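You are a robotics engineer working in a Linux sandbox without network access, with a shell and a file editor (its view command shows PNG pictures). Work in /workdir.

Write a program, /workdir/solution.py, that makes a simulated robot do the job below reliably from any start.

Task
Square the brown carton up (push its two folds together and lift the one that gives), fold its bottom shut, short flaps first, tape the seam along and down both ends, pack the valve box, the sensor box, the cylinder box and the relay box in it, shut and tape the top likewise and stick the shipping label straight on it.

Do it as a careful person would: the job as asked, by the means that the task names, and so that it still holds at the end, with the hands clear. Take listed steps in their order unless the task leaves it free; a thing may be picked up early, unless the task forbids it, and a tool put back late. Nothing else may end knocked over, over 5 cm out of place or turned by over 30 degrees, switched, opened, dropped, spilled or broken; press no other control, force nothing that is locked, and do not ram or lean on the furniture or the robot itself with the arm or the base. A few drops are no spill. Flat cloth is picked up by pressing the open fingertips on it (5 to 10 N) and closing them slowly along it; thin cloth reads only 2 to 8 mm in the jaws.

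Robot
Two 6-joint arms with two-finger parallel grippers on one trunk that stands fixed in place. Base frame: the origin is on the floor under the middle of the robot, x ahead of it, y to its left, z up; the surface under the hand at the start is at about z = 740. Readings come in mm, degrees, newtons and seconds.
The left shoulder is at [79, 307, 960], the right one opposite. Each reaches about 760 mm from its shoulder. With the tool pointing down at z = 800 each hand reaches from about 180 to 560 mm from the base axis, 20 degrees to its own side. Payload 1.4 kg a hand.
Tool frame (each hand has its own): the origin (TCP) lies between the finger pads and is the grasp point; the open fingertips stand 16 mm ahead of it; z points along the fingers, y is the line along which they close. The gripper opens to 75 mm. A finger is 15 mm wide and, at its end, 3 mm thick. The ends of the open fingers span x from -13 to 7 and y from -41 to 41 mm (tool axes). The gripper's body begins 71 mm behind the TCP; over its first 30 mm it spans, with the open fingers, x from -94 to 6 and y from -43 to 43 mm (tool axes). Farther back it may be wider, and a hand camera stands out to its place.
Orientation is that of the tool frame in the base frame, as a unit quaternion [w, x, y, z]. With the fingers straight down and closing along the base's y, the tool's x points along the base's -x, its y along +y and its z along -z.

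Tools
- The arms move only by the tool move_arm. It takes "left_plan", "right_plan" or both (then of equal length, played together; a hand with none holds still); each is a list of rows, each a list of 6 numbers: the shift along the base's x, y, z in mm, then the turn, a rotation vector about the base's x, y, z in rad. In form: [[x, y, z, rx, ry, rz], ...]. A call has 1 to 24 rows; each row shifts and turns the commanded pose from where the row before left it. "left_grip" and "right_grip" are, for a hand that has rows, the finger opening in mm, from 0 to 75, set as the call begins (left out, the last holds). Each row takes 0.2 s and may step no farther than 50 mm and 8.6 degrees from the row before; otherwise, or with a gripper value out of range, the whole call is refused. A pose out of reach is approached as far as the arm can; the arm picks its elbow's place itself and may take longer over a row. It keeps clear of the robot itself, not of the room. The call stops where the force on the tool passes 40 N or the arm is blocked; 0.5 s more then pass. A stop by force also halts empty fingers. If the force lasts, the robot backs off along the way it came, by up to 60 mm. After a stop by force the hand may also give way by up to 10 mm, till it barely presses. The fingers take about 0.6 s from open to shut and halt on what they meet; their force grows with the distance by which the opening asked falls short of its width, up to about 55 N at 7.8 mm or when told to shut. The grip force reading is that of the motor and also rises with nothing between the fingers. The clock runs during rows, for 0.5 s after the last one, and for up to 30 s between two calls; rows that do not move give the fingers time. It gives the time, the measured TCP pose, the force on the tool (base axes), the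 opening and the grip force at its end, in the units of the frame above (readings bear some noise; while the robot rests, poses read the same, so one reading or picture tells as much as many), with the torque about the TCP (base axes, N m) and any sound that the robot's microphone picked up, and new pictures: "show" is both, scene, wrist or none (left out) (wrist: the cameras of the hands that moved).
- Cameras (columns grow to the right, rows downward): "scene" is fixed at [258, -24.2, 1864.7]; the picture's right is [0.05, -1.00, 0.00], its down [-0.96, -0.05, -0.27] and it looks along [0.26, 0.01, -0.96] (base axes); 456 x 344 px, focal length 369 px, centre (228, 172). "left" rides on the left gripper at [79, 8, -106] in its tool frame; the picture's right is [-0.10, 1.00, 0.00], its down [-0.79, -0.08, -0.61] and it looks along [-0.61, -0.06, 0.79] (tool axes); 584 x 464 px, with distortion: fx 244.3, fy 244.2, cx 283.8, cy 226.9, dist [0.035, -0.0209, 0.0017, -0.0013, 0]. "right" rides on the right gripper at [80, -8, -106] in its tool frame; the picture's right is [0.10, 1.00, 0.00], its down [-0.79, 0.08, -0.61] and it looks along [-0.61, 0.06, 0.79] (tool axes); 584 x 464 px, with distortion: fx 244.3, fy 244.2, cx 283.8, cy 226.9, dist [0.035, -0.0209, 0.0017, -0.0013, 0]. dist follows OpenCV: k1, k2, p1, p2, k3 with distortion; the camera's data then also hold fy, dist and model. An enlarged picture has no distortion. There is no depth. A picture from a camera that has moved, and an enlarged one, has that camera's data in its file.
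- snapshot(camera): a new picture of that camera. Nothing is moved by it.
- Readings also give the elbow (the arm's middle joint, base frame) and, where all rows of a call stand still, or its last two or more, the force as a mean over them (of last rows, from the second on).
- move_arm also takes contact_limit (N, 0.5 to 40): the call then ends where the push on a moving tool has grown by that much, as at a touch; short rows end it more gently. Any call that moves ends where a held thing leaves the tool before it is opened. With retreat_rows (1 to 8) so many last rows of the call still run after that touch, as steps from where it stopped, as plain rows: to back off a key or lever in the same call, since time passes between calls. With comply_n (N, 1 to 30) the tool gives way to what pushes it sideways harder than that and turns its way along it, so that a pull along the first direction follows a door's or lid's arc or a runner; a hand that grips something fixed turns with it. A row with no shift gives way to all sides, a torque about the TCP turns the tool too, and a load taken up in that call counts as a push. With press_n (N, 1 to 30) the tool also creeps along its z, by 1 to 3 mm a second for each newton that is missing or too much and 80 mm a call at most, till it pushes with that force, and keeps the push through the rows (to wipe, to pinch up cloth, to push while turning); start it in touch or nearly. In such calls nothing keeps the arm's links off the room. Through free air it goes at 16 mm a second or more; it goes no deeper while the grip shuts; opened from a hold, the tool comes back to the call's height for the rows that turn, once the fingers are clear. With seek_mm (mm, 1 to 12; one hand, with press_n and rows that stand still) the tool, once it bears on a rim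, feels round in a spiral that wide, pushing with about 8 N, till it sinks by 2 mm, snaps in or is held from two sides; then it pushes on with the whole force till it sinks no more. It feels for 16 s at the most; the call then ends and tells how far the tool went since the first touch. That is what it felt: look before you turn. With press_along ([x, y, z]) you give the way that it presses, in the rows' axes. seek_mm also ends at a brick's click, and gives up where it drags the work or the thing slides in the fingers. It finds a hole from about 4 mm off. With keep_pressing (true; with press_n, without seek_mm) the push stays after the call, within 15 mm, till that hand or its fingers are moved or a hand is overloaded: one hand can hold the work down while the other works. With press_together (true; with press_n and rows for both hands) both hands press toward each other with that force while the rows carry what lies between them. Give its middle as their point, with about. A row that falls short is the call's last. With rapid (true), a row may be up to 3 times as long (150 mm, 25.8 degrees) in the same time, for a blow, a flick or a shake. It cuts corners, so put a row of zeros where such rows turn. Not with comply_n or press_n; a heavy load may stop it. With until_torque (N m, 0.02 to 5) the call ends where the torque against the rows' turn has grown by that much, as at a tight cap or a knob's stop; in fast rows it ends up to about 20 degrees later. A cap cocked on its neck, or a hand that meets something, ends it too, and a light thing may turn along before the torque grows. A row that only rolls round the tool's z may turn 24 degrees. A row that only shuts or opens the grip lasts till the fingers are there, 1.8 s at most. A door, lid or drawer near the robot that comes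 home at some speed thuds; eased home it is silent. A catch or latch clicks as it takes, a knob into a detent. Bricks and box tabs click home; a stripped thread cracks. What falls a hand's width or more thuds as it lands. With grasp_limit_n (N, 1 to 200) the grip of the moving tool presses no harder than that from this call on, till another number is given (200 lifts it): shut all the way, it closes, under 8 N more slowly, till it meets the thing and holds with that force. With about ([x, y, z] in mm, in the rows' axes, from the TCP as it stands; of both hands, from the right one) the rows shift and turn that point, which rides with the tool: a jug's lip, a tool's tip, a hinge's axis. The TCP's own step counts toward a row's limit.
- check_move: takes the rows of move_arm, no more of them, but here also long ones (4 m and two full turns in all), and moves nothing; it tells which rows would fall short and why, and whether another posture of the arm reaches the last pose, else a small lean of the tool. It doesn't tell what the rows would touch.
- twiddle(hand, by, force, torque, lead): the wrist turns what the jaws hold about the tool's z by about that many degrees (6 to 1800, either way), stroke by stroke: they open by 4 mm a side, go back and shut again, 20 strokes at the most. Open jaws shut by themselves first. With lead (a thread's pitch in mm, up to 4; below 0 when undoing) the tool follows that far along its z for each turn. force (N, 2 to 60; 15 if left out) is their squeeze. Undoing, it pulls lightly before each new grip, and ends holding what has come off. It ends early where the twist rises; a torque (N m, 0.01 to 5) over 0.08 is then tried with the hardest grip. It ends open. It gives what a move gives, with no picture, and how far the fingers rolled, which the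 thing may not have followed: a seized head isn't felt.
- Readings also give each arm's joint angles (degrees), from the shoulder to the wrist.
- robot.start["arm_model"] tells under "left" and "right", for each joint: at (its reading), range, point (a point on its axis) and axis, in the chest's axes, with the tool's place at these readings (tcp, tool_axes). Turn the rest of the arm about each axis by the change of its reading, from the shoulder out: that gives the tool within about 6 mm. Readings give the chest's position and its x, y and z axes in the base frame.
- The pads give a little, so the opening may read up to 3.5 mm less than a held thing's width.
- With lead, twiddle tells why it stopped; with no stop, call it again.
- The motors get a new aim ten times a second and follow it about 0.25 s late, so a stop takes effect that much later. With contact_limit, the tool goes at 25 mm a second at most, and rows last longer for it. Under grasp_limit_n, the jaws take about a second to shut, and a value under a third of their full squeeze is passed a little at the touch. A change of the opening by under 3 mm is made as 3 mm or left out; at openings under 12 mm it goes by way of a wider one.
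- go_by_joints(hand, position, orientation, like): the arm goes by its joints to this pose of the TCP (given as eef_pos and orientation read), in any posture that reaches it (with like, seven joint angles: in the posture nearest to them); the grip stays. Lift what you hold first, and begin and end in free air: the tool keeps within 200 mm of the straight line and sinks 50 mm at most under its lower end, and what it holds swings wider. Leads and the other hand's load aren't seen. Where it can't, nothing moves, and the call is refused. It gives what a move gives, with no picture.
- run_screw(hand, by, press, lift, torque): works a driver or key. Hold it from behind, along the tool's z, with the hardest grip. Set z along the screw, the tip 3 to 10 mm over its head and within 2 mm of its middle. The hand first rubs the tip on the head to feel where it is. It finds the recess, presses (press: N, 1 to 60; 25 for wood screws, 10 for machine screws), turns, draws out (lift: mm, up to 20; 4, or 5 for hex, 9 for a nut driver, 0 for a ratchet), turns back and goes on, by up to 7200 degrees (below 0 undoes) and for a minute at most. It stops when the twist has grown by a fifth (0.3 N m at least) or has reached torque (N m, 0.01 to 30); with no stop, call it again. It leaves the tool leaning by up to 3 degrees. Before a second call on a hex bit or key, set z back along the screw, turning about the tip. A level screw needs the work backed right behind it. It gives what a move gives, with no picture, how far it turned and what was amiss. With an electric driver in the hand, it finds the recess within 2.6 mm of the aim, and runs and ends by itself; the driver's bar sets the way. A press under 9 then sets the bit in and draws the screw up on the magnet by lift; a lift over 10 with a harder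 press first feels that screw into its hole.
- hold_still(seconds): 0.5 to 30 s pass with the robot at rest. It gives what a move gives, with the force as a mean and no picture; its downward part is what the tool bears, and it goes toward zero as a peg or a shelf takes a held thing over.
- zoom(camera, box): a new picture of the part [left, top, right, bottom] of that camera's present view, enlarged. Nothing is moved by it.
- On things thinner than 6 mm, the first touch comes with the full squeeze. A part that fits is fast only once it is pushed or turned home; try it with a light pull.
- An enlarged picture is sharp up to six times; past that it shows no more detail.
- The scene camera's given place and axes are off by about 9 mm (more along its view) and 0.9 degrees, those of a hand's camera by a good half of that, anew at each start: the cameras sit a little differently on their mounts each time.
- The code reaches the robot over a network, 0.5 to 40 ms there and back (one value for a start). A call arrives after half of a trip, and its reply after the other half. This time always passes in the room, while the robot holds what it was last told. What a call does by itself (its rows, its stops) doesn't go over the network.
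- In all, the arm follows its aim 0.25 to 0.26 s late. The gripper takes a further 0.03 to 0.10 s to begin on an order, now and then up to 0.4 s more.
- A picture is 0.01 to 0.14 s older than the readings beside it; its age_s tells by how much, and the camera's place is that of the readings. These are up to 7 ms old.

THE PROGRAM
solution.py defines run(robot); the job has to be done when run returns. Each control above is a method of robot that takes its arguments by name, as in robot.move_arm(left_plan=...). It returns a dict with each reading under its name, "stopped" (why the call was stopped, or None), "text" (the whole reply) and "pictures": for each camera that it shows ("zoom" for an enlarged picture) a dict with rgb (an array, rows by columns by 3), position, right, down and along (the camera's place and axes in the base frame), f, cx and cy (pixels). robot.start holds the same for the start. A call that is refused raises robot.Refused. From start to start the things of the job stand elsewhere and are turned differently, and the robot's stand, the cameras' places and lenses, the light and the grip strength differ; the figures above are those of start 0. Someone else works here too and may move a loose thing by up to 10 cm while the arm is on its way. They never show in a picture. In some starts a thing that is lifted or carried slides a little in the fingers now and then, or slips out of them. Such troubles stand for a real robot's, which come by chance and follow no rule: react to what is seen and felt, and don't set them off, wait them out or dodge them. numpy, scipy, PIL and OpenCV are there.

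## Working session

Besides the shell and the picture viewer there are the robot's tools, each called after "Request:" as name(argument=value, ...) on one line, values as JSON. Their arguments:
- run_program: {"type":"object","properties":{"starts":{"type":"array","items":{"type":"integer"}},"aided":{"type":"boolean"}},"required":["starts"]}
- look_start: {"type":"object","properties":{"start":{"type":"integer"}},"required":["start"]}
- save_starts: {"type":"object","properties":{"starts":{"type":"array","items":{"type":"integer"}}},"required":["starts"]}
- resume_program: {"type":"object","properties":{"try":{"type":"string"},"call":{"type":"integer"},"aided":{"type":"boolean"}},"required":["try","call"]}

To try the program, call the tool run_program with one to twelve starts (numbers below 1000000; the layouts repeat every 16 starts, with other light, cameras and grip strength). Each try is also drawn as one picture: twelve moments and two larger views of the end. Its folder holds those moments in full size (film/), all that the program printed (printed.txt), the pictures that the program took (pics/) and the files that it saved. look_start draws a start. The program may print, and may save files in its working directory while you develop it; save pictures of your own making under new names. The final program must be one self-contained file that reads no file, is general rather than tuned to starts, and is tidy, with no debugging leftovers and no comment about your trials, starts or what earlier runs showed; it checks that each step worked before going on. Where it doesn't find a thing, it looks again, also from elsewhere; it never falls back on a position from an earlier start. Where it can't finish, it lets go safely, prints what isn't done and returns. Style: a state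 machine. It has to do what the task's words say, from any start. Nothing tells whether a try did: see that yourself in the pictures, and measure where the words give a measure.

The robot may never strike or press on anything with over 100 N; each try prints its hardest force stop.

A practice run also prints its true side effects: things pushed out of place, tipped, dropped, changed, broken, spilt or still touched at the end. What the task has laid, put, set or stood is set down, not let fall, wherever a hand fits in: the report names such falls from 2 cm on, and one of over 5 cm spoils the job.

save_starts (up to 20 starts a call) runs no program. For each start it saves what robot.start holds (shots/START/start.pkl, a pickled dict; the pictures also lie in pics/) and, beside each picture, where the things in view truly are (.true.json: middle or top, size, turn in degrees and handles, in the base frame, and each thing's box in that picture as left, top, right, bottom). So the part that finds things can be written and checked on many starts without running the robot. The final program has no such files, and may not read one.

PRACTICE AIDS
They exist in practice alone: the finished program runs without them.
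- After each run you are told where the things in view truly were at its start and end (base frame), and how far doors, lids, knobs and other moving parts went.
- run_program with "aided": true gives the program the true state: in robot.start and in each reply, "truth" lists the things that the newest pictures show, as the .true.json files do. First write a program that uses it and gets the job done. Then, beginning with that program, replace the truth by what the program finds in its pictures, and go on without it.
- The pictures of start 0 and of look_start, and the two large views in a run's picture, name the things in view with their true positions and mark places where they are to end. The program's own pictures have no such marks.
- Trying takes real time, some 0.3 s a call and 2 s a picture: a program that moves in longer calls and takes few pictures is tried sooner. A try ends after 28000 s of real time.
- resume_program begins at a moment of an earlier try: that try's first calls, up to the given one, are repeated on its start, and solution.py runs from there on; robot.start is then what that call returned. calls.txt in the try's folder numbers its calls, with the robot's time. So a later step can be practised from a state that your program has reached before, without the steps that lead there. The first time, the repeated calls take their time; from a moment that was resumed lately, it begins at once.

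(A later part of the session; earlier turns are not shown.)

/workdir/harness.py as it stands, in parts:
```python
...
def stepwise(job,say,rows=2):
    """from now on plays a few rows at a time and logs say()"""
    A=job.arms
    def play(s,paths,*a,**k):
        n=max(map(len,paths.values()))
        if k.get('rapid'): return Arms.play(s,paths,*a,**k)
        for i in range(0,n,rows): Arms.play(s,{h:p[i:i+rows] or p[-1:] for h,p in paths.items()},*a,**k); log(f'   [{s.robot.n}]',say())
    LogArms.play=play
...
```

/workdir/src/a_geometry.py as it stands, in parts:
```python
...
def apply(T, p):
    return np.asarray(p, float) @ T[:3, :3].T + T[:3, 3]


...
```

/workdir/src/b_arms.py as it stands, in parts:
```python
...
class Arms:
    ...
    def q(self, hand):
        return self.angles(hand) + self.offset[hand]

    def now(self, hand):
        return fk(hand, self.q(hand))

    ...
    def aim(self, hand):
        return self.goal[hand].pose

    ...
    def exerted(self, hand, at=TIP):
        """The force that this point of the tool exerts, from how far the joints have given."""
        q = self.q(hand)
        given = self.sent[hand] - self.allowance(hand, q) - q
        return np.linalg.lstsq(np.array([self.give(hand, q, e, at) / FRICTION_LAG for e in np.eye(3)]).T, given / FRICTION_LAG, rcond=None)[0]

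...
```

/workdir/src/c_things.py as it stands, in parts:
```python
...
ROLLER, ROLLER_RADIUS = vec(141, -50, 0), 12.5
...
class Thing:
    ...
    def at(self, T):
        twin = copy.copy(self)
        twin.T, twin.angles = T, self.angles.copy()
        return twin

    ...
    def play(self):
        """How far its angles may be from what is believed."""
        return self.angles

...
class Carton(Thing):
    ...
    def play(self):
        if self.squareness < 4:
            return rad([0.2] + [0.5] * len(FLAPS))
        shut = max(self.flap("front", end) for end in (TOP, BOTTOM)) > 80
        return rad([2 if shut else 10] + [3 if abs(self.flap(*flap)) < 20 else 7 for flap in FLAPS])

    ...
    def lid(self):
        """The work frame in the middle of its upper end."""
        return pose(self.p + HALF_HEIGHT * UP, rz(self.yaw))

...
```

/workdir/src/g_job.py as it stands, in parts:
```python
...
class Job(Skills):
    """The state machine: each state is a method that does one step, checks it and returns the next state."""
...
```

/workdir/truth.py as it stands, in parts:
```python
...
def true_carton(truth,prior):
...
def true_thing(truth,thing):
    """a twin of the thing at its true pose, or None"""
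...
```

```bash
cd /workdir; cat src/b_arms.py src/f_eyes.py
```

```text
from a_geometry import *
# ---------------------------------------------------------------- the arms

SIDE = {"left": 1.0, "right": -1.0}
OTHER = {"left": "right", "right": "left"}
NOMINAL_BASE = {hand: vec(60, 300 * side, 960) for hand, side in SIDE.items()}
BASE = dict(NOMINAL_BASE)  # set right as the cameras learn where the arms truly stand
Q_LOW = rad([-148, -88, 2, -88, 2, -118])
Q_HIGH = rad([173, 118, 175, 88, 178, 118])
UPPER, FORE, FORE_BEND, WRIST = 264.0, np.hypot(245, 60), np.arctan2(60, 245), 74.0
TCP_OFFSET = vec(44, 0, 166.3)
TOOL_AT_ZERO = ry(np.pi / 2)
TIP = vec(0, 0, 16)
STIFFNESS = vec(80, 80, 80, 10, 10, 10)  # N m per rad
FRICTION_LAG = rad([0.2, 0.75, 0.65, 0.62, 0.44, 0.4])


def chain(hand, q):
    """Elbow, two wrist points and the tool pose for six joint angles."""
    s = SIDE[hand]
    R = rz(-s * q[0])
    shoulder = BASE[hand] + 20 * R[:, 0]
    R = R @ ry(q[1])
    elbow = shoulder + UPPER * R[:, 2]
    R = R @ ry(q[2] - np.pi / 2)
    wrist = elbow + R @ vec(245, 0, 60)
    R = R @ ry(q[3])
    knuckle = wrist + WRIST * R[:, 0]
    R = R @ rz(s * (q[4] - np.pi / 2)) @ rx(-s * q[5]) @ TOOL_AT_ZERO
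    return elbow, wrist, knuckle, pose(knuckle + R @ TCP_OFFSET, R)


def fk(hand, q):
    return chain(hand, q)[-1]


def ik(hand, T):
    """Joint angles for a tool pose, and their distance (rad) from the nearest limit; below 0 is out of reach."""
    s = SIDE[hand]
    w = T[:3, 3] - T[:3, :3] @ TCP_OFFSET - BASE[hand]
    swing = heading(w)
    M = rz(-swing) @ T[:3, :3] @ TOOL_AT_ZERO.T
    pitch = wrap(np.arctan2(-M[2, 0], M[0, 0]) - np.pi / 2) + np.pi / 2
    yaw = np.arcsin(min(1, max(-1, M[1, 0])))
    roll = np.arctan2(-M[1, 2], M[1, 1])
    r = np.hypot(w[0], w[1]) - 20 - WRIST * np.cos(pitch)
    z = w[2] + WRIST * np.sin(pitch)
    c = (r * r + z * z - UPPER ** 2 - FORE ** 2) / (2 * UPPER * FORE)
    bend = np.arccos(min(1, max(-1, c)))
    lean = np.arctan2(r, z) - np.arctan2(FORE * np.sin(bend), UPPER + FORE * np.cos(bend))
    elbow = bend + FORE_BEND
    q = vec(-s * swing, lean, elbow, pitch - lean - elbow + np.pi / 2, np.pi / 2 + s * yaw, -s * roll)
    return q, min((q - Q_LOW).min(), (Q_HIGH - q).min(), 0.5 * (bend - 0.25) if c < 1 else 0.875 - c)


def joint_twists(hand, q):
    """How the hand moves (shift of the origin, turn) per rad of each joint."""
    s = SIDE[hand]
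    elbow, wrist, knuckle, T = chain(hand, q)
    base, R = BASE[hand], rz(-s * q[0])
    axes = [-s * UP, R[:, 1], R[:, 1], R[:, 1], s * cross(knuckle - wrist, R[:, 1]) / WRIST, -s * T[:3, 2]]
    return np.hstack([np.cross([base, base + 20 * R[:, 0], elbow, wrist, knuckle, knuckle], axes), axes]).T


def jacobian(hand, q, point):
    """Motion (mm per rad of each joint) of a point given in the tool frame."""
    twists = joint_twists(hand, q)
    return twists[:3] + np.cross(twists[3:].T, apply(fk(hand, q), point)).T


def fingertips(p, z, x=None, y=None):
    """The tool pose that has the fingertips at p."""
    return frame(p, z, x, y) @ pose(-TIP)


class Push(NamedTuple):
    """A tool pose, with the force that a point of the tool is to exert there."""
    pose: np.ndarray
    force: np.ndarray = ZERO
    at: np.ndarray = TIP


def as_push(goal):
    return goal if isinstance(goal, Push) else Push(goal)


def placed(W, way):
    return [Push(W @ goal.pose, W[:3, :3] @ goal.force, goal.at) for goal in map(as_push, way)]


class Arms:
    """Drives the soft arms, allowing for their joints' offsets, give and friction."""

    def __init__(self, robot):
        BASE.update(NOMINAL_BASE)
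        self.robot = robot
        self.offset = {h: np.zeros(6) for h in SIDE}
        self.lead = {h: np.zeros(6) for h in SIDE}
        self.weight = {h: (0.0, ZERO) for h in SIDE}
        self.reply = robot.start
        self.sent, self.goal = {}, {}
        for hand in SIDE:
            self.start_afresh(hand)

    def reading(self, hand):
        w, x, y, z = self.reply[hand + "_orientation"]
        return pose(self.reply[hand + "_eef_pos"], Rotation.from_quat([x, y, z, w]).as_matrix())

    def angles(self, hand):
        return rad(np.delete(self.reply[hand + "_joint angles"], 2))

    def q(self, hand):
        return self.angles(hand) + self.offset[hand]

    def now(self, hand):
        return fk(hand, self.q(hand))

    def tip(self, hand):
        return apply(self.now(hand), TIP)

    def opening(self, hand):
        return self.reply[hand + "_opening"]

    def aim(self, hand):
        return self.goal[hand].pose

    def lag(self, hand):
        """What the hand's working point falls short of its goal."""
        goal = self.goal[hand]
        return apply(goal.pose, goal.at) - apply(self.now(hand), goal.at)

    def start_afresh(self, hand):
        """Takes it that the hand, free of outside force, has got to where it was told."""
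        self.sent[hand] = ik(hand, shifted(self.reading(hand), BASE[hand] - NOMINAL_BASE[hand]))[0] + self.lead[hand]
        self.ease(hand)

    def ease(self, hand):
        self.goal[hand] = Push(self.now(hand))

    def give(self, hand, q, force, at):
        """How far the joints give under that force."""
        return jacobian(hand, q, at).T @ force / 1000 / STIFFNESS

    def allowance(self, hand, q):
        newtons, at = self.weight[hand]
        return self.give(hand, q, newtons * UP, at) + self.lead[hand] - self.offset[hand]

    def exerted(self, hand, at=TIP):
        """The force that this point of the tool exerts, from how far the joints have given."""
        q = self.q(hand)
        given = self.sent[hand] - self.allowance(hand, q) - q
        return np.linalg.lstsq(np.array([self.give(hand, q, e, at) / FRICTION_LAG for e in np.eye(3)]).T, given / FRICTION_LAG, rcond=None)[0]

    def command(self, hand, goal):
        """The joint angles to ask for, so that the tool gets to the goal."""
        q, margin = ik(hand, goal.pose)
        before, margin_before = ik(hand, self.aim(hand))
        require(margin > min(margin_before, 0) - 0.05, f"the {hand} arm cannot reach")
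        self.lead[hand] = np.clip(self.lead[hand] + 8 * (q - before), -FRICTION_LAG, FRICTION_LAG)
        self.goal[hand] = goal
        q = np.clip(q + self.give(hand, q, goal.force, goal.at) + self.allowance(hand, q), Q_LOW, Q_HIGH)
        q[2] = max(q[2], FORE_BEND + 0.2)
        return q

    def play(self, paths, grip=None, rapid=False, **options):
        """Plays goals, a row for each, both hands in step."""
        limit = (90, 24) if rapid else (49, 8.4)
        rows = {h: [] for h in paths}
        sent, kept = dict(self.sent), (dict(self.goal), dict(self.lead))
        try:
            for k in range(max(map(len, paths.values()))):
                asked = {h: self.command(h, as_push(path[min(k, len(path) - 1)])) for h, path in paths.items()}
                legs = {h: (fk(h, sent[h]), fk(h, asked[h])) for h in paths}
                n = len(fractions(max(span(*leg, *limit) for leg in legs.values())))
                for h, (A, B) in legs.items():
                    rows[h] += [(np.r_[B[:3, 3] - A[:3, 3], turn_between(A, B)] / n).tolist()] * n
                sent.update(asked)
        except Trouble:
            self.goal, self.lead = kept
            raise
        self.sent = sent
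        options.update({h + "_grip": float(opening) for h, opening in (grip or {}).items()}, **({"rapid": True} if rapid else {}))
        self.heard = ""
        for first in range(0, max(map(len, rows.values())), 24):
            self.reply = self.robot.move_arm(**{h + "_plan": r[first:first + 24] for h, r in rows.items()}, **options)
            text = self.reply["text"]
            self.heard += "".join(line for line in text.splitlines() if line.startswith("heard"))
            if self.reply["stopped"] or "out of reach" in text:
                for hand in paths:
                    self.lead[hand] = np.zeros(6)
                    self.start_afresh(hand)
                raise Trouble(f"the arm was stopped ({self.reply['stopped'] or 'out of reach'})")

    def move(self, goals, mm=30, degrees=6, **options):
        """Moves straight through the goals, by about that much a row."""
        goals = {h: [as_push(g) for g in (way if isinstance(way, list) else [way])] for h, way in goals.items()}
        paths = {h: [self.goal[h]] for h in goals}
        for k in range(max(map(len, goals.values()))):
            legs = {h: (paths[h][-1], way[min(k, len(way) - 1)]) for h, way in goals.items()}
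            steps = max(max(span(a.pose, b.pose, mm, degrees), norm(b.force - a.force) / 5) for a, b in legs.values())
            for h, (a, b) in legs.items():
                at = b.at if b.force.any() else a.at
                paths[h] += [Push(blend(a.pose, b.pose, t), a.force + t * (b.force - a.force), at) for t in fractions(steps)[:-1]] + [b]
        self.play({h: path[1:] for h, path in paths.items()}, **options)

    def grip(self, hand, opening, newtons=200):
        self.play({hand: [self.goal[hand]]}, {hand: opening}, grasp_limit_n=newtons)
        return self.opening(hand)

    def wait(self, seconds=0.5):
        self.reply = self.robot.hold_still(seconds=seconds)
from e_strokes import *
# ---------------------------------------------------------------- pictures

# A colour's range of hue (degrees) and its least saturation; brown takes in the tape's orange.
HUES = {"brown": (15, 46, 0.22), "orange": (20, 42, 0.5), "yellow": (36, 62, 0.2), "red": (-20, 14, 0.35),
        "green": (95, 160, 0.13), "blue": (200, 240, 0.3)}
COLOURS = [*HUES, "white", "dark", ""]
WARM = COLOURS.index("yellow")  # the colours up to this one do not show against each other
BARE_TABLE = np.array([[x, y, TABLE] for x in range(380, 600, 12) for y in range(-700, 190, 12)])
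ARM_GROUPS = [range(0, 9), range(9, 18), range(18, 27), range(27, 31), (26, 31, 32), range(32, 38), range(36, 40), range(38, 43)]
HIDDEN = -1


def sample(image, pixels, *layer, order=1, outside=0):
    return ndimage.map_coordinates(image, np.broadcast_arrays(*layer, pixels[..., 1], pixels[..., 0]), order=order, cval=outside)


def circle(n):
    return np.array([[np.cos(a), np.sin(a)] for a in 2 * np.pi * fractions(n)])


@functools.cache
def wireframe(half, drum):
    """Points along a part's edges, each with the normals of the two faces that meet there."""
    ring = circle(24) if drum else itertools.product((-1, 1), repeat=2)
    hull, rows = ConvexHull([vec(*xy, z) * half for xy in ring for z in (-1, 1)]), []
    for (face, k), neighbour in np.ndenumerate(hull.neighbors):
        a, b = hull.equations[[face, neighbour], :3]
        p, q = hull.points[np.delete(hull.simplices[face], k)]
        if face < neighbour and a @ b < 0.999 and norm(q - p) > 2:
            steps = fractions(norm(q - p) / 7)
            rows += [[p + t * (q - p), a, b] for t in steps - steps[0] / 2]
    return hull.points, *np.array(rows).transpose(1, 0, 2)


class Rim(NamedTuple):
    """Points of an outline: their part and colour, their place and the way out, in the room and in the picture."""
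    part: np.ndarray
    colour: np.ndarray
    point: np.ndarray
    out: np.ndarray
    pixel: np.ndarray
    normal: np.ndarray
    scale: np.ndarray


class View:
    """A picture freed of distortion, with a map for each colour."""

    def __init__(self, camera, picture, arms, greys):
        self.camera = camera
        self.joints = {hand: (arms.angles(hand), arms.opening(hand)) for hand in SIDE}
        self.f = vec(picture["f"], picture.get("fy", picture["f"]))
        self.centre = vec(picture["cx"], picture["cy"]) - 0.5
        self.T = frame(picture["position"], picture["along"], x=vec(*picture["right"]))
        rgb = picture["rgb"].astype(np.float32) + 8
        if "dist" in picture:
            rgb = cv2.undistort(rgb, np.vstack([np.column_stack([np.diag(self.f), self.centre]), UP]), vec(*picture["dist"]))
        self.blank = ndimage.binary_dilation(rgb[..., 1] < 8, iterations=3, border_value=1)
        greys[camera] = self.table_grey(rgb, greys.get(camera, vec(140, 140, 133)))
        self.rgb = np.float32(rgb / greys[camera])
        hue, saturation, self.light = cv2.split(cv2.cvtColor(cv2.GaussianBlur(self.rgb, (0, 0), 0.6), cv2.COLOR_RGB2HSV))
        maps = {"white": np.clip((self.light - 1.04) / 0.28, 0, 1.3) * (saturation < 0.17), "dark": (self.light < 0.68) & (saturation < 0.3)}
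        for colour, (low, high, least) in HUES.items():
            maps[colour] = ((hue - low) % 360 < high - low) & (saturation > least)
        for colour in ("yellow", "green", "blue"):
            maps[colour] = np.maximum(maps[colour], 0.5 * maps["white"])
        lettering = np.ones((2 * round(self.f[0] / (70 if camera in SIDE else 330)) + 1,) * 2)
        self.maps = np.array([cv2.morphologyEx(np.float32(maps[colour]), cv2.MORPH_CLOSE, lettering) for colour in COLOURS[:-1]])

    def table_grey(self, rgb, before):
        """The colour of the bare table in this picture, or as before if too little of it shows."""
        greys = sample(rgb.transpose(2, 0, 1), self.project(BARE_TABLE)[0][:, None], np.arange(3), order=0) / before
        greys = greys[(greys[:, 1] > 0.67) & (np.ptp(greys, axis=1) < 0.2 * greys[:, 1])]
        return before * np.median(greys, axis=0) if len(greys) > 60 else before

    def project(self, points):
        """Their pixels and depths."""
        local = (points - self.T[:3, 3]) @ self.T[:3, :3]
        return local[..., :2] / np.maximum(local[..., 2:], 1) * self.f + self.centre, local[..., 2]

    def paint(self, canvas, points, value, radii=None):
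        """Fills the outline of these points, or of balls round them."""
        pixels, depths = self.project(points)
        ahead = depths > (15 if radii is None else radii + 12)
        if radii is not None:
            pixels = pixels[:, None] + circle(8) * (radii * self.f[0] / np.maximum(depths, 1))[:, None, None]
        if ahead.any():
            cv2.fillConvexPoly(canvas, cv2.convexHull(np.int32(16 * pixels[ahead].reshape(-1, 2))), int(value), shift=4)

    def hidden(self, offsets):
        """Where the picture shows nothing, or an arm."""
        canvas = np.zeros(self.blank.shape, np.uint8)
        self.paint(canvas, apply(CHEST[1], wireframe(tuple(CHEST[2]), False)[1]), 1)
        for hand, (q, opening) in self.joints.items():
            balls = arm_balls(hand, q + offsets[hand], opening)
            for group in ARM_GROUPS[:3 if hand == self.camera else None]:
                self.paint(canvas, balls[group, :3], 1, balls[group, 3] + (1 if hand == self.camera else 5))
        return (canvas > 0) | self.blank | (cv2.dilate(canvas, np.ones((61, 61))) * self.maps[-1] * (self.camera in SIDE) > 0)

    def outlines(self, things, hidden):
        """The part of each thing's outline that should show."""
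        canvas, eye, rims = np.full(hidden.shape, len(COLOURS), np.int16), self.T[:3, 3], {}
        for number, thing in enumerate(sorted(things, key=lambda t: -norm(t.p - eye)), 1):
            rows = []
< truncated lines 317-349 >
...-9
        return np.where(drops.max(1) > 0.4, steps[best] + changes @ np.arange(-2.5, 3) / changes.sum(1), np.nan)

    def find_fingertips(self, tool):
        """The fingertips that stand out in a hand's own picture: their places on the tool and their pixels."""
        tips = {side: vec(7, side * (self.joints[self.camera][1] / 2 + 1.5), 16) for side in (1, -1)}
        pixels = {side: self.project(apply(tool, tip))[0] for side, tip in tips.items()}
        drawn, found = np.full(self.light.shape, 255, np.uint8), []
        for side, pixel in pixels.items():
            wedge = np.array([[-1.5, 0.7], [1.5, 0.7], [13, 18], [-5, 18]]) * (side, 1) * self.f / 244
            cv2.fillConvexPoly(drawn, np.int32(16 * (pixel + wedge)), 0, cv2.LINE_AA, 4)
        for side, (u, v) in ((side, np.int32(pixel)) for side, pixel in pixels.items()):
            match = cv2.matchTemplate(np.minimum(self.light[v - 34:v + 35, u - 34:u + 35], 0.9), np.float32(drawn[v - 10:v + 11, u - 10:u + 11]), cv2.TM_CCOEFF_NORMED)
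            _, likeness, _, place = cv2.minMaxLoc(match)
            if likeness > 0.88:
                found.append((tips[side], pixels[side] + place - 24))
        return found


# ---------------------------------------------------------------- finding things

def own_twists(T):
    """How a body moves (shift of the origin, turn) when it shifts along and turns about its own axes."""
    R = T[:3, :3]
    return np.block([[R, np.cross(T[:3, 3], R.T).T], [np.zeros((3, 3)), R]])


def nudged(T, step):
    return T @ pose(step[:3], rot(step[3:]))


class Eyes:
    """Fits the things' outlines to the pictures; a Kalman filter also learns how the cameras sit and how the joints misread."""

    def __init__(self, robot, arms, world):
        self.robot, self.arms, self.world, self.greys = robot, arms, world, {}
        first = {camera: View(camera, picture, arms, self.greys) for camera, picture in robot.start["pictures"].items()}
        self.mount = {camera: inv(arms.now(camera)) @ view.T if camera in SIDE else view.T for camera, view in first.items()}
        self.overview, self.unused = first["scene"], [first[hand] for hand in SIDE]
        sizes = {**dict.fromkeys(first, 6), "left arm": 9, "right arm": 9, **{t.name: 6 + len(t.angles) for t in world.things}}
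        self.slot = {name: slice(end - size, end) for (name, size), end in zip(sizes.items(), np.cumsum(list(sizes.values())))}
        self.cov = np.eye(sum(sizes.values()))
        self.doubt("scene", np.diag(vec(7, 7, 14, *rad([0.7] * 3)) ** 2))
        for hand in SIDE:
            self.doubt(hand, np.diag(vec(3.5, 3.5, 6, *rad([0.45] * 3)) ** 2))
            A = np.diag(vec(*rad([0.6, 0.6, 0.6, 2.5, 2.5, 2.5]), 3, 3, 3))
            A[6:, :6] = -jacobian(hand, rad([0, 25, 90, 65, 90, 0]), ZERO) @ A[:6, :6]  # joints are off by degrees, yet the TCP only by millimetres
            self.doubt(hand + " arm", A @ A.T)

    def doubt(self, name, cov):
        slot = self.slot[name]
        self.cov[slot], self.cov[:, slot] = 0, 0
        self.cov[slot, slot] = cov

    def loosen(self, thing):
        """Allows for the thing having slid on the table or in the fingers."""
        if thing.hand:
            R, spread = thing.grasp[:3, :3], vec(4, 0.7, 4, *rad([1, 4, 1]))
        else:
            thing.T = thing.at_rest()
            R, spread = thing.T[:3, :3], vec(15, 15, 0.8, *rad([0.5, 0.5, 8]))
        A = block_diag(R.T * spread[:3], R.T * spread[3:], np.diag(thing.play()))
        self.doubt(thing.name, A @ A.T)

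    # ---- taking pictures

    def scene_view(self, things):
        """The whole scene, or the part round these things enlarged."""
        if not things:
            self.overview = View("scene", self.robot.snapshot(camera="scene")["pictures"]["scene"], self.arms, self.greys)
            return self.overview
        size = vec(*self.overview.light.shape[::-1])
        pixels, depths = self.overview.project(np.array([thing.p for thing in things]))
        half = size * min(((np.ptp(pixels, axis=0) + 500 * self.overview.f / depths.mean()) / size).max(), 1) / 2
        middle = np.clip((pixels.min(0) + pixels.max(0)) / 2, half, size - half)
        reply = self.robot.zoom(camera="scene", box=[round(x) for x in (*(middle - half), *(middle + half))])
        return View("scene", reply["pictures"]["zoom"], self.arms, self.greys)

    def hand_view(self, hand):
        return View(hand, self.robot.snapshot(camera=hand)["pictures"][hand], self.arms, self.greys)

    def tool(self, view):
        return fk(view.camera, view.joints[view.camera][0] + self.arms.offset[view.camera]) if view.camera in SIDE else pose()

    def place(self, views):
        """Puts the cameras and the held things where they are now believed to be."""
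        for view in views:
            view.T = self.tool(view) @ self.mount[view.camera]
        for thing in self.world.things:
            if thing.hand:
                thing.T = self.arms.now(thing.hand) @ thing.grasp

    # ---- fitting

    def twists(self, view, name, T, hand):
        """How a body moves with each number of the filter's state."""
        twists = np.zeros((6, len(self.cov)))
        twists[:, self.slot[name]][:, :6] = own_twists(T)
        if hand in SIDE:
            twists[:, self.slot[hand + " arm"]] = np.hstack([joint_twists(hand, view.joints[hand][0] + self.arms.offset[hand]), np.eye(6, 3)])
        return twists

    def slopes(self, view, rim, twists, thing=None):
        """How many pixels each point of a rim moves out with each number of the filter's state."""
        slopes = np.hstack([rim.out, np.cross(rim.point, rim.out)]) @ (twists - self.twists(view, view.camera, view.T, view.camera))
        if thing and len(thing.angles):
            before = np.array([inv(thing.T @ part.pose) for part in thing.parts()])
            for k, change in enumerate(0.001 * np.eye(len(thing.angles))):
                twin = thing.bent(change)
                moves = (twin.T @ np.array([part.pose for part in twin.parts()]) @ before - np.eye(4))[rim.part, :3] / 0.001
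                slopes[:, self.slot[thing.name].start + 6 + k] = np.einsum("ni,nij,nj->n", rim.out, moves, np.insert(rim.point, 3, 1, axis=1))
        return slopes * rim.scale[:, None]

    def measure(self, view, tips, things, reach):
        """Slopes, misses and noise (pixels) of each thing's outline and of the fingertips."""
        for thing, rim in view.outlines(things, view.hidden(self.arms.offset)).items():
            if len(rim.part) > 3:
                slopes = self.slopes(view, rim, self.twists(view, thing.name, thing.T, thing.hand), thing)
                noise = np.hypot(0.8, 0.8 * rim.scale)
                likely = 3 * np.sqrt(((slopes @ self.cov) * slopes).sum(1))
                yield thing, slopes, view.misses(rim, 3 * noise + np.minimum(likely, reach)), noise
        for tip, pixel in tips:
            point = apply(self.tool(view), tip)
            rim = view.rim(None, None, np.array([point] * 2), np.cross(point - view.T[:3, 3], view.T[:3, :2].T))
            twists = self.twists(view, view.camera, np.zeros((4, 4)), view.camera)
            yield None, self.slopes(view, rim, twists), ((pixel - rim.pixel) * rim.normal).sum(1), np.full(2, 1.5)

    def shift(self, step):
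        for camera, mount in self.mount.items():
            self.mount[camera] = nudged(mount, step[self.slot[camera]])
        for hand in SIDE:
            self.arms.offset[hand] = self.arms.offset[hand] + step[self.slot[hand + " arm"]][:6]
            BASE[hand] = BASE[hand] + step[self.slot[hand + " arm"]][6:]
        for thing in self.world.known():
            own = step[self.slot[thing.name]]
            if thing.hand:
                thing.grasp = nudged(thing.grasp, own[:6])
            thing.become(thing.at(nudged(thing.T, own[:6])).bent(own[6:]))

    def fit(self, views, things):
        """Gives the things whose outlines disagree with the pictures; if there are none, the fit is kept."""
        prior, moved = np.linalg.inv(self.cov), np.zeros(len(self.cov))
        self.place(views)
        tips = [view.find_fingertips(self.tool(view)) if view.camera in SIDE else [] for view in views]
        for reach in (28, 20, 14, 9, 5, 3, 1, 0):
            weights, pull, seen, agreed = prior.copy(), -prior @ moved, Counter(), Counter()
            for view, found in zip(views, tips):
                for thing, slopes, misses, noise in self.measure(view, found, things, reach):
                    good, misses = np.isfinite(misses), np.nan_to_num(misses)
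                    weight = good * min(1, 12 / max(good.sum(), 1)) / ((noise + reach / 4) ** 2 + misses ** 2 / 2)
                    weights += slopes.T * weight @ slopes
                    pull += slopes.T * weight @ misses
                    seen[thing] += len(good)
                    agreed[thing] += good.sum()
            step = np.linalg.solve(weights, pull)
            moved += step
            self.shift(step)
            self.place(views)
        self.tally = {thing.name: (agreed[thing], seen[thing]) for thing in things if seen[thing]}
        refuted = [thing for thing in things if agreed[thing] < 0.6 * seen[thing] - 5]
        if refuted:
            self.shift(-moved)
            self.place(views)
        else:
            self.cov = np.linalg.inv(weights)
        return refuted

    # ---- searching

    def search(self, thing, views, reach):
        """Tries the thing at every place within reach and every turn; takes the best if it is good enough."""
        start = thing.at(thing.at_rest())
        grid = np.array([[x, y, start.p[2]] for x in np.arange(*thing.range_x, thing.grain) for y in np.arange(-850, 450, thing.grain)]) - start.p
        grid = grid[norm(grid, axis=1) < reach]
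        grid = grid[block_gaps(*Room(self.world.blocks(), ignore=(thing.name, "table")).arrays(), np.insert(start.p + grid, 3, 0, axis=1)).min(0) > 0]
        best, found = 0.34, None
        for view in views:
            hidden = view.hidden(self.arms.offset)
            maps = np.where(hidden, np.nan, view.maps)
            far = ndimage.distance_transform_edt(~(maps[COLOURS.index(thing.parts()[0].colour)] > 0.7))
            pixels, depths = view.project(start.p + grid)
            shifts = grid[sample(far, pixels, order=0, outside=1e4) * np.abs(depths) / view.f[0] < 2 * thing.grain + thing.hollow]
            if not len(shifts):
                continue
            centred = copy.copy(view)
            centred.T, centred.f = frame(view.T[:3, 3], start.p - view.T[:3, 3], x=AHEAD), vec(0.6, 0.6) * norm(start.p - view.T[:3, 3])
            centred.centre = vec(*hidden.shape[::-1]) / 2
            for (cost, shape), turn in itertools.product(start.shapes(), thing.turns):
                twin = shape.at(turned(shape.T, rad(turn) * UP, shape.p))
                rim = centred.outlines([twin], np.zeros_like(hidden))[twin]
                rim = Rim(*(column[::len(column) // 50 + 1] for column in rim))
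                inside, outside = (sample(maps, view.project(shifts[:, None] + rim.point + d * rim.out)[0], rim.colour, order=0, outside=np.nan)
                                   for d in np.outer((-1, 1), thing.grain * np.resize((0.6, 1.2), len(rim.part)))[..., None])
                scores = np.nan_to_num(inside - outside - 0.2).mean(1) - cost
                if scores.max() > best:
                    best, found = scores.max(), twin.at(shifted(twin.T, shifts[scores.argmax()]))
        self.score = best
        if found:
            thing.become(found)
        return bool(found)

    def look(self, things, hands=(), everywhere=False):
        """Looks with the scene camera and these hands' cameras; gives those of the things that it does not find."""
        if hands:
            self.arms.wait()
        self.place([self.overview])
        views = [self.scene_view(() if everywhere else things), *map(self.hand_view, hands)]
        self.place(views)
        self.latest = views[0]
        for hand in SIDE:
            slot = self.slot[hand + " arm"]
            self.cov[slot, slot] += np.diag(vec(*rad([0.1, 0.1, 0.1, 0.3, 0.3, 0.3]), 0.3, 0.3, 0.3) ** 2)
        missing = [thing for thing in things if thing.T is None and not self.search(thing, views, np.inf)]
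        searched = set()
        for thing in (thing for thing in things if thing not in missing):
            if everywhere and len(thing.shapes()) > 1:
                self.search(thing, views[:1], 160)
            self.loosen(thing)
        while refuted := self.fit(views + self.unused, [thing for thing in self.world.known() if thing not in missing]):
            for thing in refuted:
                if thing.hand or thing in searched or not self.search(thing, views, np.inf if everywhere else 160):
                    missing.append(thing)
                searched.add(thing)
                self.loosen(thing)
        self.unused = []
        return [thing for thing in things if thing in missing]

    def find_table(self):
        """Finds the bright rim at the table's near and left edges, and the board at its back."""
        view, world = self.overview, self.world

        def edge(lines, inward):
            outside, *inside = (sample(view.light, view.project(lines + d * inward)[0], outside=np.nan) for d in (-6, 5, 20, 35))
            return lines[np.nan_to_num(np.clip(np.min(inside, axis=0) - outside, 0, 0.5)).mean(1).argmax(), 0]
        world.near = edge(np.array([[[x, y, TABLE] for y in range(-650, 190, 10)] for x in range(160, 420, 3)]), AHEAD)[0]
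        world.left = edge(np.array([[[world.near + x, y, TABLE] for x in range(20, 400, 10)] for y in range(170, 450, 3)]), -LEFTWARD)[1]
        return self.search(world.board, [view], np.inf)

    def find_packed(self, box):
        """Finds a packed box's top in the last picture, near where it was put; tells whether it is there."""
        def cover(places):
            tops = apply(box.stowed, np.array([vec(*xy, 1) for xy in places]) * box.half)
            pixels = self.latest.project(apply(self.world.carton.lid(), shifts[:, None] + tops))[0]
            return np.minimum(sample(self.latest.maps, pixels, COLOURS.index(box.colour)), 1).mean(1)
        shifts = np.array([[a, b, 0] for a in range(-40, 41, 2) for b in range(-44, 45, 2)])
        inside = cover(itertools.product(np.linspace(-0.95, 0.95, 14), np.linspace(-0.9, 0.9, 6)))
        best = (inside - cover(itertools.product((-1.12, -1.05, 1.05, 1.12), (-0.5, 0.5))) / 3 - norm(shifts, axis=1) / 1000).argmax()
        if inside[best] > 0.4:
            box.stowed = shifted(box.stowed, shifts[best])
        return inside[best] > 0.4

    def taped(self):
        """Whether the last picture shows tape along the carton's upper seam."""
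        seam = apply(self.world.carton.lid(), [[s, across, 0] for s in range(-100, 101, 10) for across in (-6, 6)])
        return sample(self.latest.maps, self.latest.project(seam)[0], COLOURS.index("orange")).mean() > 0.7
```

```bash
cd /workdir; ./lg 063_start5 | grep -n '==\|!!' | cut -c1-120; cat ed.py recview.py
```

```text
1:== [0] survey t0 wall0 pics0
13:== [3] slide t3 wall25 pics2
28:== [21] slide t46 wall49 pics7
29:== [21] square t46 wall49 pics7
41:== [36] square t88 wall79 pics11
56:== [51] square t124 wall105 pics15
57:== [51] stand t124 wall105 pics15
68:== [63] stand t145 wall121 pics18
69:== [63] fold_short_flaps t145 wall121 pics18
76:== [73] crease t167 wall138 pics22
83:== [82] crease t180 wall147 pics24
91:== [91] fold_long_flaps t191 wall156 pics26
100:== [101] fetch_gun t207 wall169 pics30
106:== [108] tape t216 wall175 pics32
116:!! tape: no tape came off the roll
123:!! tape: no clear route for the arm
141:== [152] tape t284 wall248 pics49
142:== [152] fetch_gun t284 wall248 pics49
148:== [159] tape t293 wall255 pics51
158:!! tape: no tape came off the roll
165:!! tape: no clear route for the arm
183:== [202] tape t356 wall323 pics68
184:== [202] end t356 wall323 pics68
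"""helpers for editing the sources"""
import re,glob
def _f(n): return glob.glob(f'/workdir/src/{n}_*.py')[0] if len(n)==1 else n
def rep(n,a,b):
    f=_f(n); s=open(f).read(); assert s.count(a)==1,(s.count(a),a); open(f,'w').write(s.replace(a,b))
def fun(n,new,name=None,after=None):
    """replace (or add after another) a function / method / class"""
    f=_f(n); s=open(f).read(); new=new.strip('\n')
    name=name or re.search(r'(?:def|class) (\w+)',new).group(1); key=after or name
    ind=re.match(' *',new).group(0) if new else ' *'
    ms=list(re.finditer(rf'^({ind})(?:def|class) {key}\b.*\n',s,re.M)); assert len(ms)==1,(key,len(ms)); m=ms[0]; ind=m.group(1)
    e=m.end()+re.match(rf'(?:\n*{ind} +\S.*\n)*',s[m.end():]).end(); gap='\n' if ind else '\n\n'
    s=s[:e]+gap+new+'\n'+s[e:] if after else (s[:m.start()]+new+'\n'+s[e:] if new else s[:m.start()-len(gap)]+s[e:])
    open(f,'w').write(s)
"""recview.py try first last [cols scale]: montage of the recorded pictures"""
import sys,glob,pickle,cv2,numpy as np
def records(f):
    with open(glob.glob(f'/workdir/runs/{f}*/rec.pkl')[0],'rb') as h:
        while True:
            try: yield pickle.load(h)
            except Exception: return
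def sheet(ims,cols,s=1.,name='/workdir/v/a.png'):
    W,H=int(584*s),int(450*s); ims=[cv2.resize(i,(W,H),interpolation=cv2.INTER_AREA) for i in ims]; ims+=[ims[0]*0]*(-len(ims)%cols)
    cv2.imwrite(name,np.vstack([np.hstack(ims[i:i+cols]) for i in range(0,len(ims),cols)]))
if __name__=='__main__':
    a=sys.argv; ims=[]
    for k,n,d in records(a[1]):
        if k=='pic' and int(a[2])<=n<=int(a[3]):
            im=cv2.imdecode(np.frombuffer(d['pic']['rgb'],np.uint8),1)[...,::-1].copy(); cv2.putText(im,f'{n} {d["args"].get("camera","")}',(5,25),0,.9,(0,255,255),2); ims.append(im)
    sheet(ims,int(a[4]) if len(a)>4 else 4,float(a[5]) if len(a)>5 else .7)
```

```bash
cd /workdir; ./lg 063_start5 | sed -n '91,125p' | cut -c1-260; python recview.py 063_start5 110 125 3 0.8
```

```text
== [91] fold_long_flaps t191 wall156 pics26
 [92] approach t196 L lag[-1 -1 -2] F[1 -1 -1] g0.0 R lag[4 -1 3] F[-1 -1 1] g0.0 | (446,-149,866) y132 roll180 sq89 lb98 rb96 rt2
 [96] look lr cpu0.5 carton (447,-154,866) y132 roll180 sq88 lb90 rb93 rt2 err [1.8 -4.7 0] [0 0 0] 462/463;
 [97] approach t198 L lag[2 -2 10] F[0 0 0] g0.0 R lag[3 -1 2] F[0 0 0] g0.0 
 [98] fold_long_flaps t202 L lag[-1 -1 2] F[-1 0 -8] g0.0 R lag[0 3 3] F[0 0 -8] g0.0 | (443,-152,866) y135 roll-180 sq87 lb98 rb96 fb90 bb90 rt2
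 [99] fold_long_flaps t204 L lag[-1 0 -1] F[0 0 0] g0.0 R lag[3 1 3] F[0 0 0] g0.0 | (443,-152,866) y134 roll180 sq87 lb98 rb96 fb46 bb47 rt2
 [100] park t207 L lag[0 2 -1] F[0 1 -3] g0.0 R lag[1 -1 2] F[1 0 2] g0.0 | ?
 search carton 0.80 (444,-154,867) y132 roll180 sq88 lb90 rb93 fb48 bb48 rt2
 [101] look cpu0.6 carton (444,-157,867) y134 roll-180 sq87 lb90 rb93 fb46 bb47 err ? 370/370;
== [101] fetch_gun t207 wall169 pics30
 [102] approach t210 R lag[1 1 1] F[0 0 0] g55.8 | (443,-152,866) y134 roll-180 sq87 lb98 rb96 fb46 bb47
 [105] look r cpu0.3 tape gun (469,-501,769) y10 err [0.1 -4.9 0.1] [0 -0.2 0.1] 204/224;
 [106] take t213 R lag[1 -2 0] F[0 0 0] g55.8 | (443,-152,866) y134 roll180 sq87 lb98 rb96 fb46 bb47
 [107] grip t214 R lag[-2 2 -1] F[-1 0 0] g21.8 
 [108] take t216 R lag[-2 -2 1] F[-1 0 0] g21.8 roller goal[-310 89 -105] true[-313 89 -110] 
== [108] tape t216 wall175 pics32
 [109] approach t219 L lag[0 -1 0] F[0 0 0] g60.2 | (443,-152,866) y134 roll-180 sq87 lb98 rb96 fb46 bb47
 [112] look l cpu0.3 carton (444,-157,867) y134 roll-180 sq87 lb90 rb93 fb46 bb46 err [0.6 -5.5 0.8] [0 -0.1 -0.1] 484/495;
 [113] tape t221 L lag[8 -7 12] F[0 0 -5] g60.3 | (443,-152,866) y135 roll180 sq87 lb98 rb96 fb66 bb66
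 [114] tape t223 L lag[12 -9 8] F[2 -2 -18] g29.8 | (443,-150,866) y134 roll-180 sq87 lb98 rb96 fb90 bb90
 [117] tape t235 R lag[0 -1 -2] F[0 0 0] g21.8 roller goal[-151 0 -58] true[-150 -6 -56] | (443,-151,866) y134 roll-180 sq88 lb98 rb96 fb90 bb90
 [121] look lr cpu0.4 carton (442,-156,866) y134 roll180 sq88 lb90 rb92 fb92 bb90 err [-0.2 -5.2 -0.2] [0.1 0 -0.3] 419/435; tape gun (591,-308,998) y112 err [-0.2 -6.9 -0.5] [0.4 0.3 0] 148/185;
 [122] tape t237 R lag[1 -1 0] F[1 1 -2] g21.8 roller goal[-151 0 -58] true[-150 1 -59] 
 [123] !move_arm: heard: rip, rip
 [124] tape t244 R lag[-47 89 18] F[-5 6 -1] g22.2 roller goal[-14 0 13] true[-127 29 -7] | (443,-151,866) y134 roll180 sq88 lb98 rb96 fb90 bb90
!! tape: no tape came off the roll
 [125] !move_arm: heard: snap
 [125] back_off t246 L lag[0 1 2] F[0 0 0] g30.2 | (369,-65,866) y123 roll-180 sq88 lb98 rb96 fb90 bb90
 refuted carton 40/97
 search carton 0.34 None
 [128] look r cpu0.9 tape gun (465,-207,1027) y-119 err [-2.8 -7.6 -0.2] [-0.7 1.9 -0.5] 68/71;
 [129] set_down t251 L lag[0 0 1] F[0 0 1] g30.2 | (368,-64,866) y123 roll180 sq88 lb98 rb96 fb90 bb90
!! tape: no clear route for the arm
 refuted carton 59/149
 search carton 0.47 (372,-70,867) y124 roll180 sq88 lb90 rb92 fb92 bb90
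```

View /workdir/v/a.png

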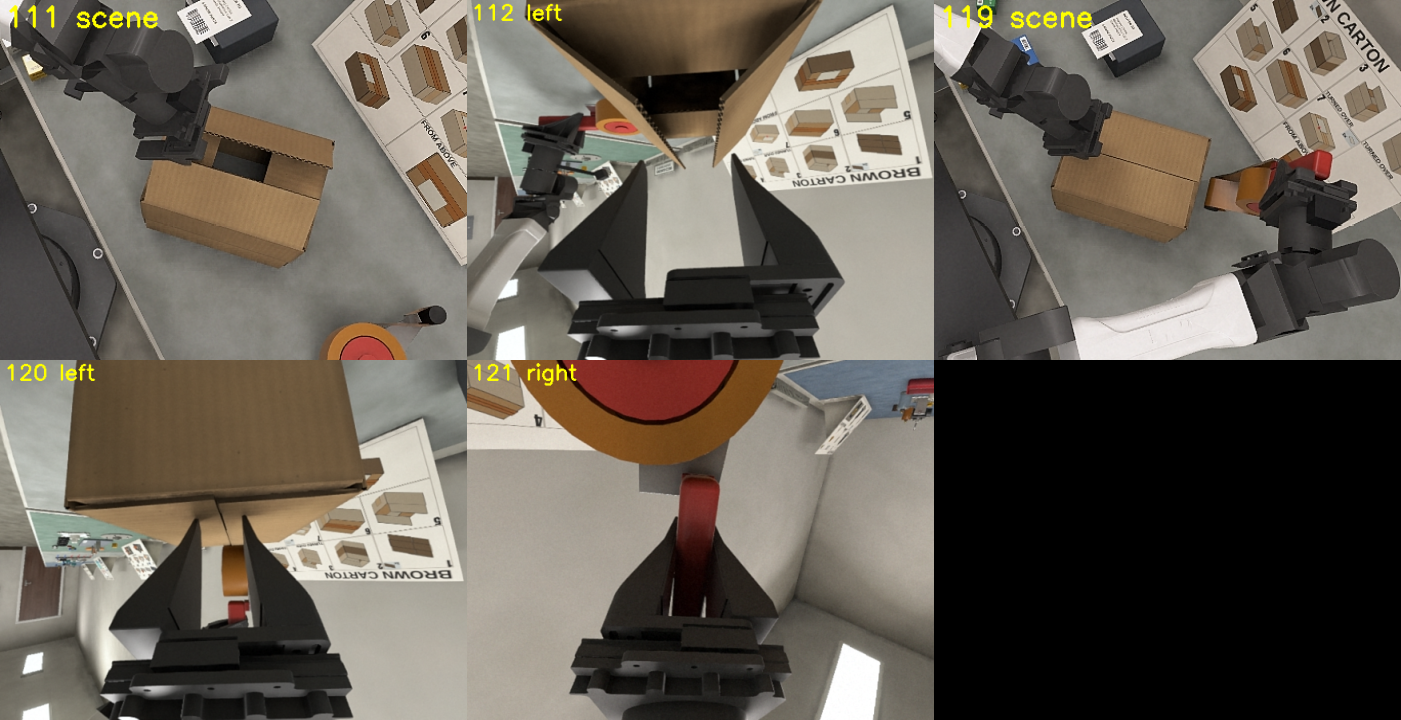

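```bash
cd /workdir; cat > solution.py <<'E'
import sys; sys.path.insert(0,'/workdir')
from harness import *
def run(robot):
    def first(job):
        A=job.arms; w=job.world
        def say():
            R=A.robot
            if not w.gun.hand: return ''
            R.snapshot(camera='scene')
            c=true_carton(R.truth,w.carton)
            if not c or 'red tape gun' not in R.truth: return '?'
            g=w.gun.at(A.now('right')@w.gun.grasp); L=inv(c.lid()); B=inv(w.carton.lid())
            return f'goal{apply(B@A.aim("right")@w.gun.grasp,ROLLER).round()} F{(B[:3,:3]@A.goal["right"].force).round(1)} read{apply(B@g.T,ROLLER).round()} true{apply(L@true_thing(R.truth,g).T,ROLLER).round()} ex{(B[:3,:3]@A.exerted("right",apply(w.gun.grasp,ROLLER))).round(1)} q{deg(A.q("right")).round()} {A.heard}'
        roll=Job.roll
        def r2(s,m,mm=12):
            if m==UP_AND_OVER[1:]:
                stepwise(job,say,2); roll(s,m,mm); raise Stop
            return roll(s,m,mm)
        Job.roll=r2
    play(robot,resume=('063_start5',108),first=first)
E
cat src/c_things.py | sed -n '1,400p' | grep -n "class Gun" -A40 | head -70; grep -n "ROLLER" src/c_things.py | head -3
```

```text
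203:class Gun(Thing):
204-    """x runs from the handle to the roller; it lies with z up."""
205-    name, squeeze, weight, width, balance = "tape gun", 200, 4.2, 24.0, vec(15, 0, 0)
206-    height = 29.0
207-
208-    def parts(self):
209-        return [Part("roll", "orange", pose(vec(37, 9.5, 0)), vec(53, 53, 24), True),
210-                Part("hub", "red", pose(vec(37, 9.5, 24)), vec(37, 37, 0.5), True),
211-                Part("handle", "red", pose(vec(-89, -17, 0)), vec(63, 10.5, 14.5)),
212-                Part("roller", "dark", pose(ROLLER), vec(ROLLER_RADIUS, ROLLER_RADIUS, 26), True),
213-                Part("blade", "", pose(vec(112, -28, 0)), vec(20, 9, 27))]
214-
215-    def holds(self):
216-        return [vec(-64, -17, -6), vec(-85, -17, -6)]
217-
218-
219-class Feeder(Thing):
220-    """x runs from the label's free end to the back; the angles tell how far the label lies aside (in 100 mm) and askew."""
221-    name, height = "feeder", 37.4
222-
223-    def __init__(self):
224-        super().__init__()
225-        self.angles, self.loaded = np.zeros(3), True
226-
227-    def play(self):
228-        return vec(0.02, 0.04, 0.07)
229-
230-    def offered(self):
231-        return pose(vec(100 * self.angles[0] - 31, 100 * self.angles[1], self.height + LABEL[2]), rz(self.angles[2]))
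232-
233-    def parts(self):
234-        return [Part("label", "white", self.offered(), LABEL)] * self.loaded + [Part("body", "dark", pose(vec(2, 0, 0)), vec(55, 60, self.height))]
235-
236-
237-class Board(Thing):
238-    """The picture board that leans at the back of the table; its origin is the middle of its foot, and y points to the robot."""
239-    name, range_x, grain, turns = "board", (540, 900), 7.0, range(-14, 15, 2)
240-    stands_out_to = 90.0
241-    lean = pose(R=rx(rad(15)))
242-
243-    def parts(self):
10:ROLLER, ROLLER_RADIUS = vec(141, -50, 0), 12.5
212:                Part("roller", "dark", pose(ROLLER), vec(ROLLER_RADIUS, ROLLER_RADIUS, 26), True),
```

Request:
resume_program(try="063_start5", call=108, aided=true)

```text
start 5: the program ran to its end; ended at 252 s after 44 calls; force stops 0; side effects: pk carton back bottom is still touched; pk carton front bottom is still touched; pk gun is still touched; picture: runs/064_start5/film.png
truly, at the start (base frame, mm): brown carton middle [420.0, -105.0, 742.0], turned -90.0 degrees; valve box middle [462.0, 112.0, 758.0], turned 30.0 degrees; brown carton inside top [375.0, -105.0, 818.0], turned -90.0 degrees; sensor box middle [295.0, 196.0, 754.0], turned 174.0 degrees; cylinder box middle [303.0, 260.0, 756.0], turned 0.0 degrees; relay box middle [389.0, 335.0, 757.0], turned -121.0 degrees; shipping label middle [565.0, 110.0, 815.0], turned -90.0 degrees; brown carton left bottom flap middle [335.0, -70.0, 748.0], turned to 0.0 degrees (shut 90.0, open 0.0); brown carton front bottom flap middle [331.0, -105.0, 742.0], turned to 0.0 degrees (shut 90.0, open 0.0); brown carton left wall middle [420.0, -70.0, 748.0], turned to 2.0 degrees (shut 90.0, open 0.0); brown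 carton back bottom flap middle [331.0, -255.0, 751.0], turned to 0.0 degrees (shut 90.0, open 0.0); brown carton left top flap middle [505.0, -70.0, 748.0], turned to 0.0 degrees (shut 90.0, open 0.0); brown carton front top flap middle [509.0, -105.0, 742.0], turned to 0.0 degrees (shut 90.0, open 0.0); brown carton back wall middle [420.0, -255.0, 751.0], turned to 178.0 degrees (shut 90.0, open 0.0); label feeder middle [596.0, 110.0, 777.0], turned -90.0 degrees; brown carton back top flap middle [509.0, -255.0, 751.0], turned to 0.0 degrees (shut 90.0, open 0.0)
truly, at the end (base frame, mm): brown carton middle [385.0, -203.0, 866.0], turned -45.0 degrees; valve box middle [396.0, 172.0, 758.0], turned 88.0 degrees; brown carton inside top [440.0, -149.0, 911.0], turned -45.0 degrees; cylinder box middle [303.0, 260.0, 756.0], turned 0.0 degrees; relay box middle [389.0, 335.0, 757.0], turned -121.0 degrees; shipping label middle [565.0, 110.0, 815.0], turned -90.0 degrees; brown carton left bottom flap middle [389.0, -99.0, 908.0], turned to 98.4 degrees (shut 90.0, open 0.0); brown carton left wall middle [364.0, -71.0, 866.0], turned to 87.4 degrees (shut 90.0, open 0.0); brown carton front bottom flap middle [412.0, -176.0, 917.0], turned to 90.5 degrees (shut 90.0, open 0.0); red tape gun middle [516.0, -256.0, 1059.0], turned -61.0 degrees; brown carton back bottom flap middle [472.0, -126.0, 917.0], turned to 90.5 degrees (shut 90.0, open 0.0); brown carton back wall middle [499.0, -99.0, 866.0], turned to 92.6 degrees (shut 90.0, open 0.0); brown carton left top flap middle [364.0, -72.0, 781.0], turned to 1.1 degrees (shut 90.0, open 0.0); brown carton right bottom flap middle [495.0, -203.0, 909.0], turned to 96.4 degrees (shut 90.0, open 0.0); brown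 carton front top flap middle [386.0, -202.0, 778.0], turned to 0.9 degrees (shut 90.0, open 0.0); brown carton right wall middle [521.0, -231.0, 866.0], turned to 87.4 degrees (shut 90.0, open 0.0)
truly, parts that move: brown carton left bottom flap turns from 90 (shut) to 0 (open) degrees: 0 at the start, 0 to 172 on the way, 98.4 at the end; brown carton front bottom flap turns from 90 (shut) to 0 (open) degrees: 0 at the start, -0.7 to 90.5 on the way, 90.5 at the end; brown carton left wall turns from 90 (shut) to 0 (open) degrees: 2 at the start, 2 to 135 on the way, 87.4 at the end; brown carton back bottom flap turns from 90 (shut) to 0 (open) degrees: 0 at the start, -7.2 to 90.5 on the way, 90.5 at the end; brown carton left top flap turns from 90 (shut) to 0 (open) degrees: 0 at the start, 0 to 2.3 on the way, 1.1 at the end; brown carton front top flap turns from 90 (shut) to 0 (open) degrees: 0 at the start, 0 to 1.4 on the way, 0.9 at the end; brown carton back wall turns from 90 (shut) to 0 (open) degrees: 178 at the start, 45 to 178 on the way, 92.6 at the end; brown carton back top flap turns from 90 (shut) to 0 (open) degrees: 0 at the start, 0 to 2.6 on the way, 0.7 at the end
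```

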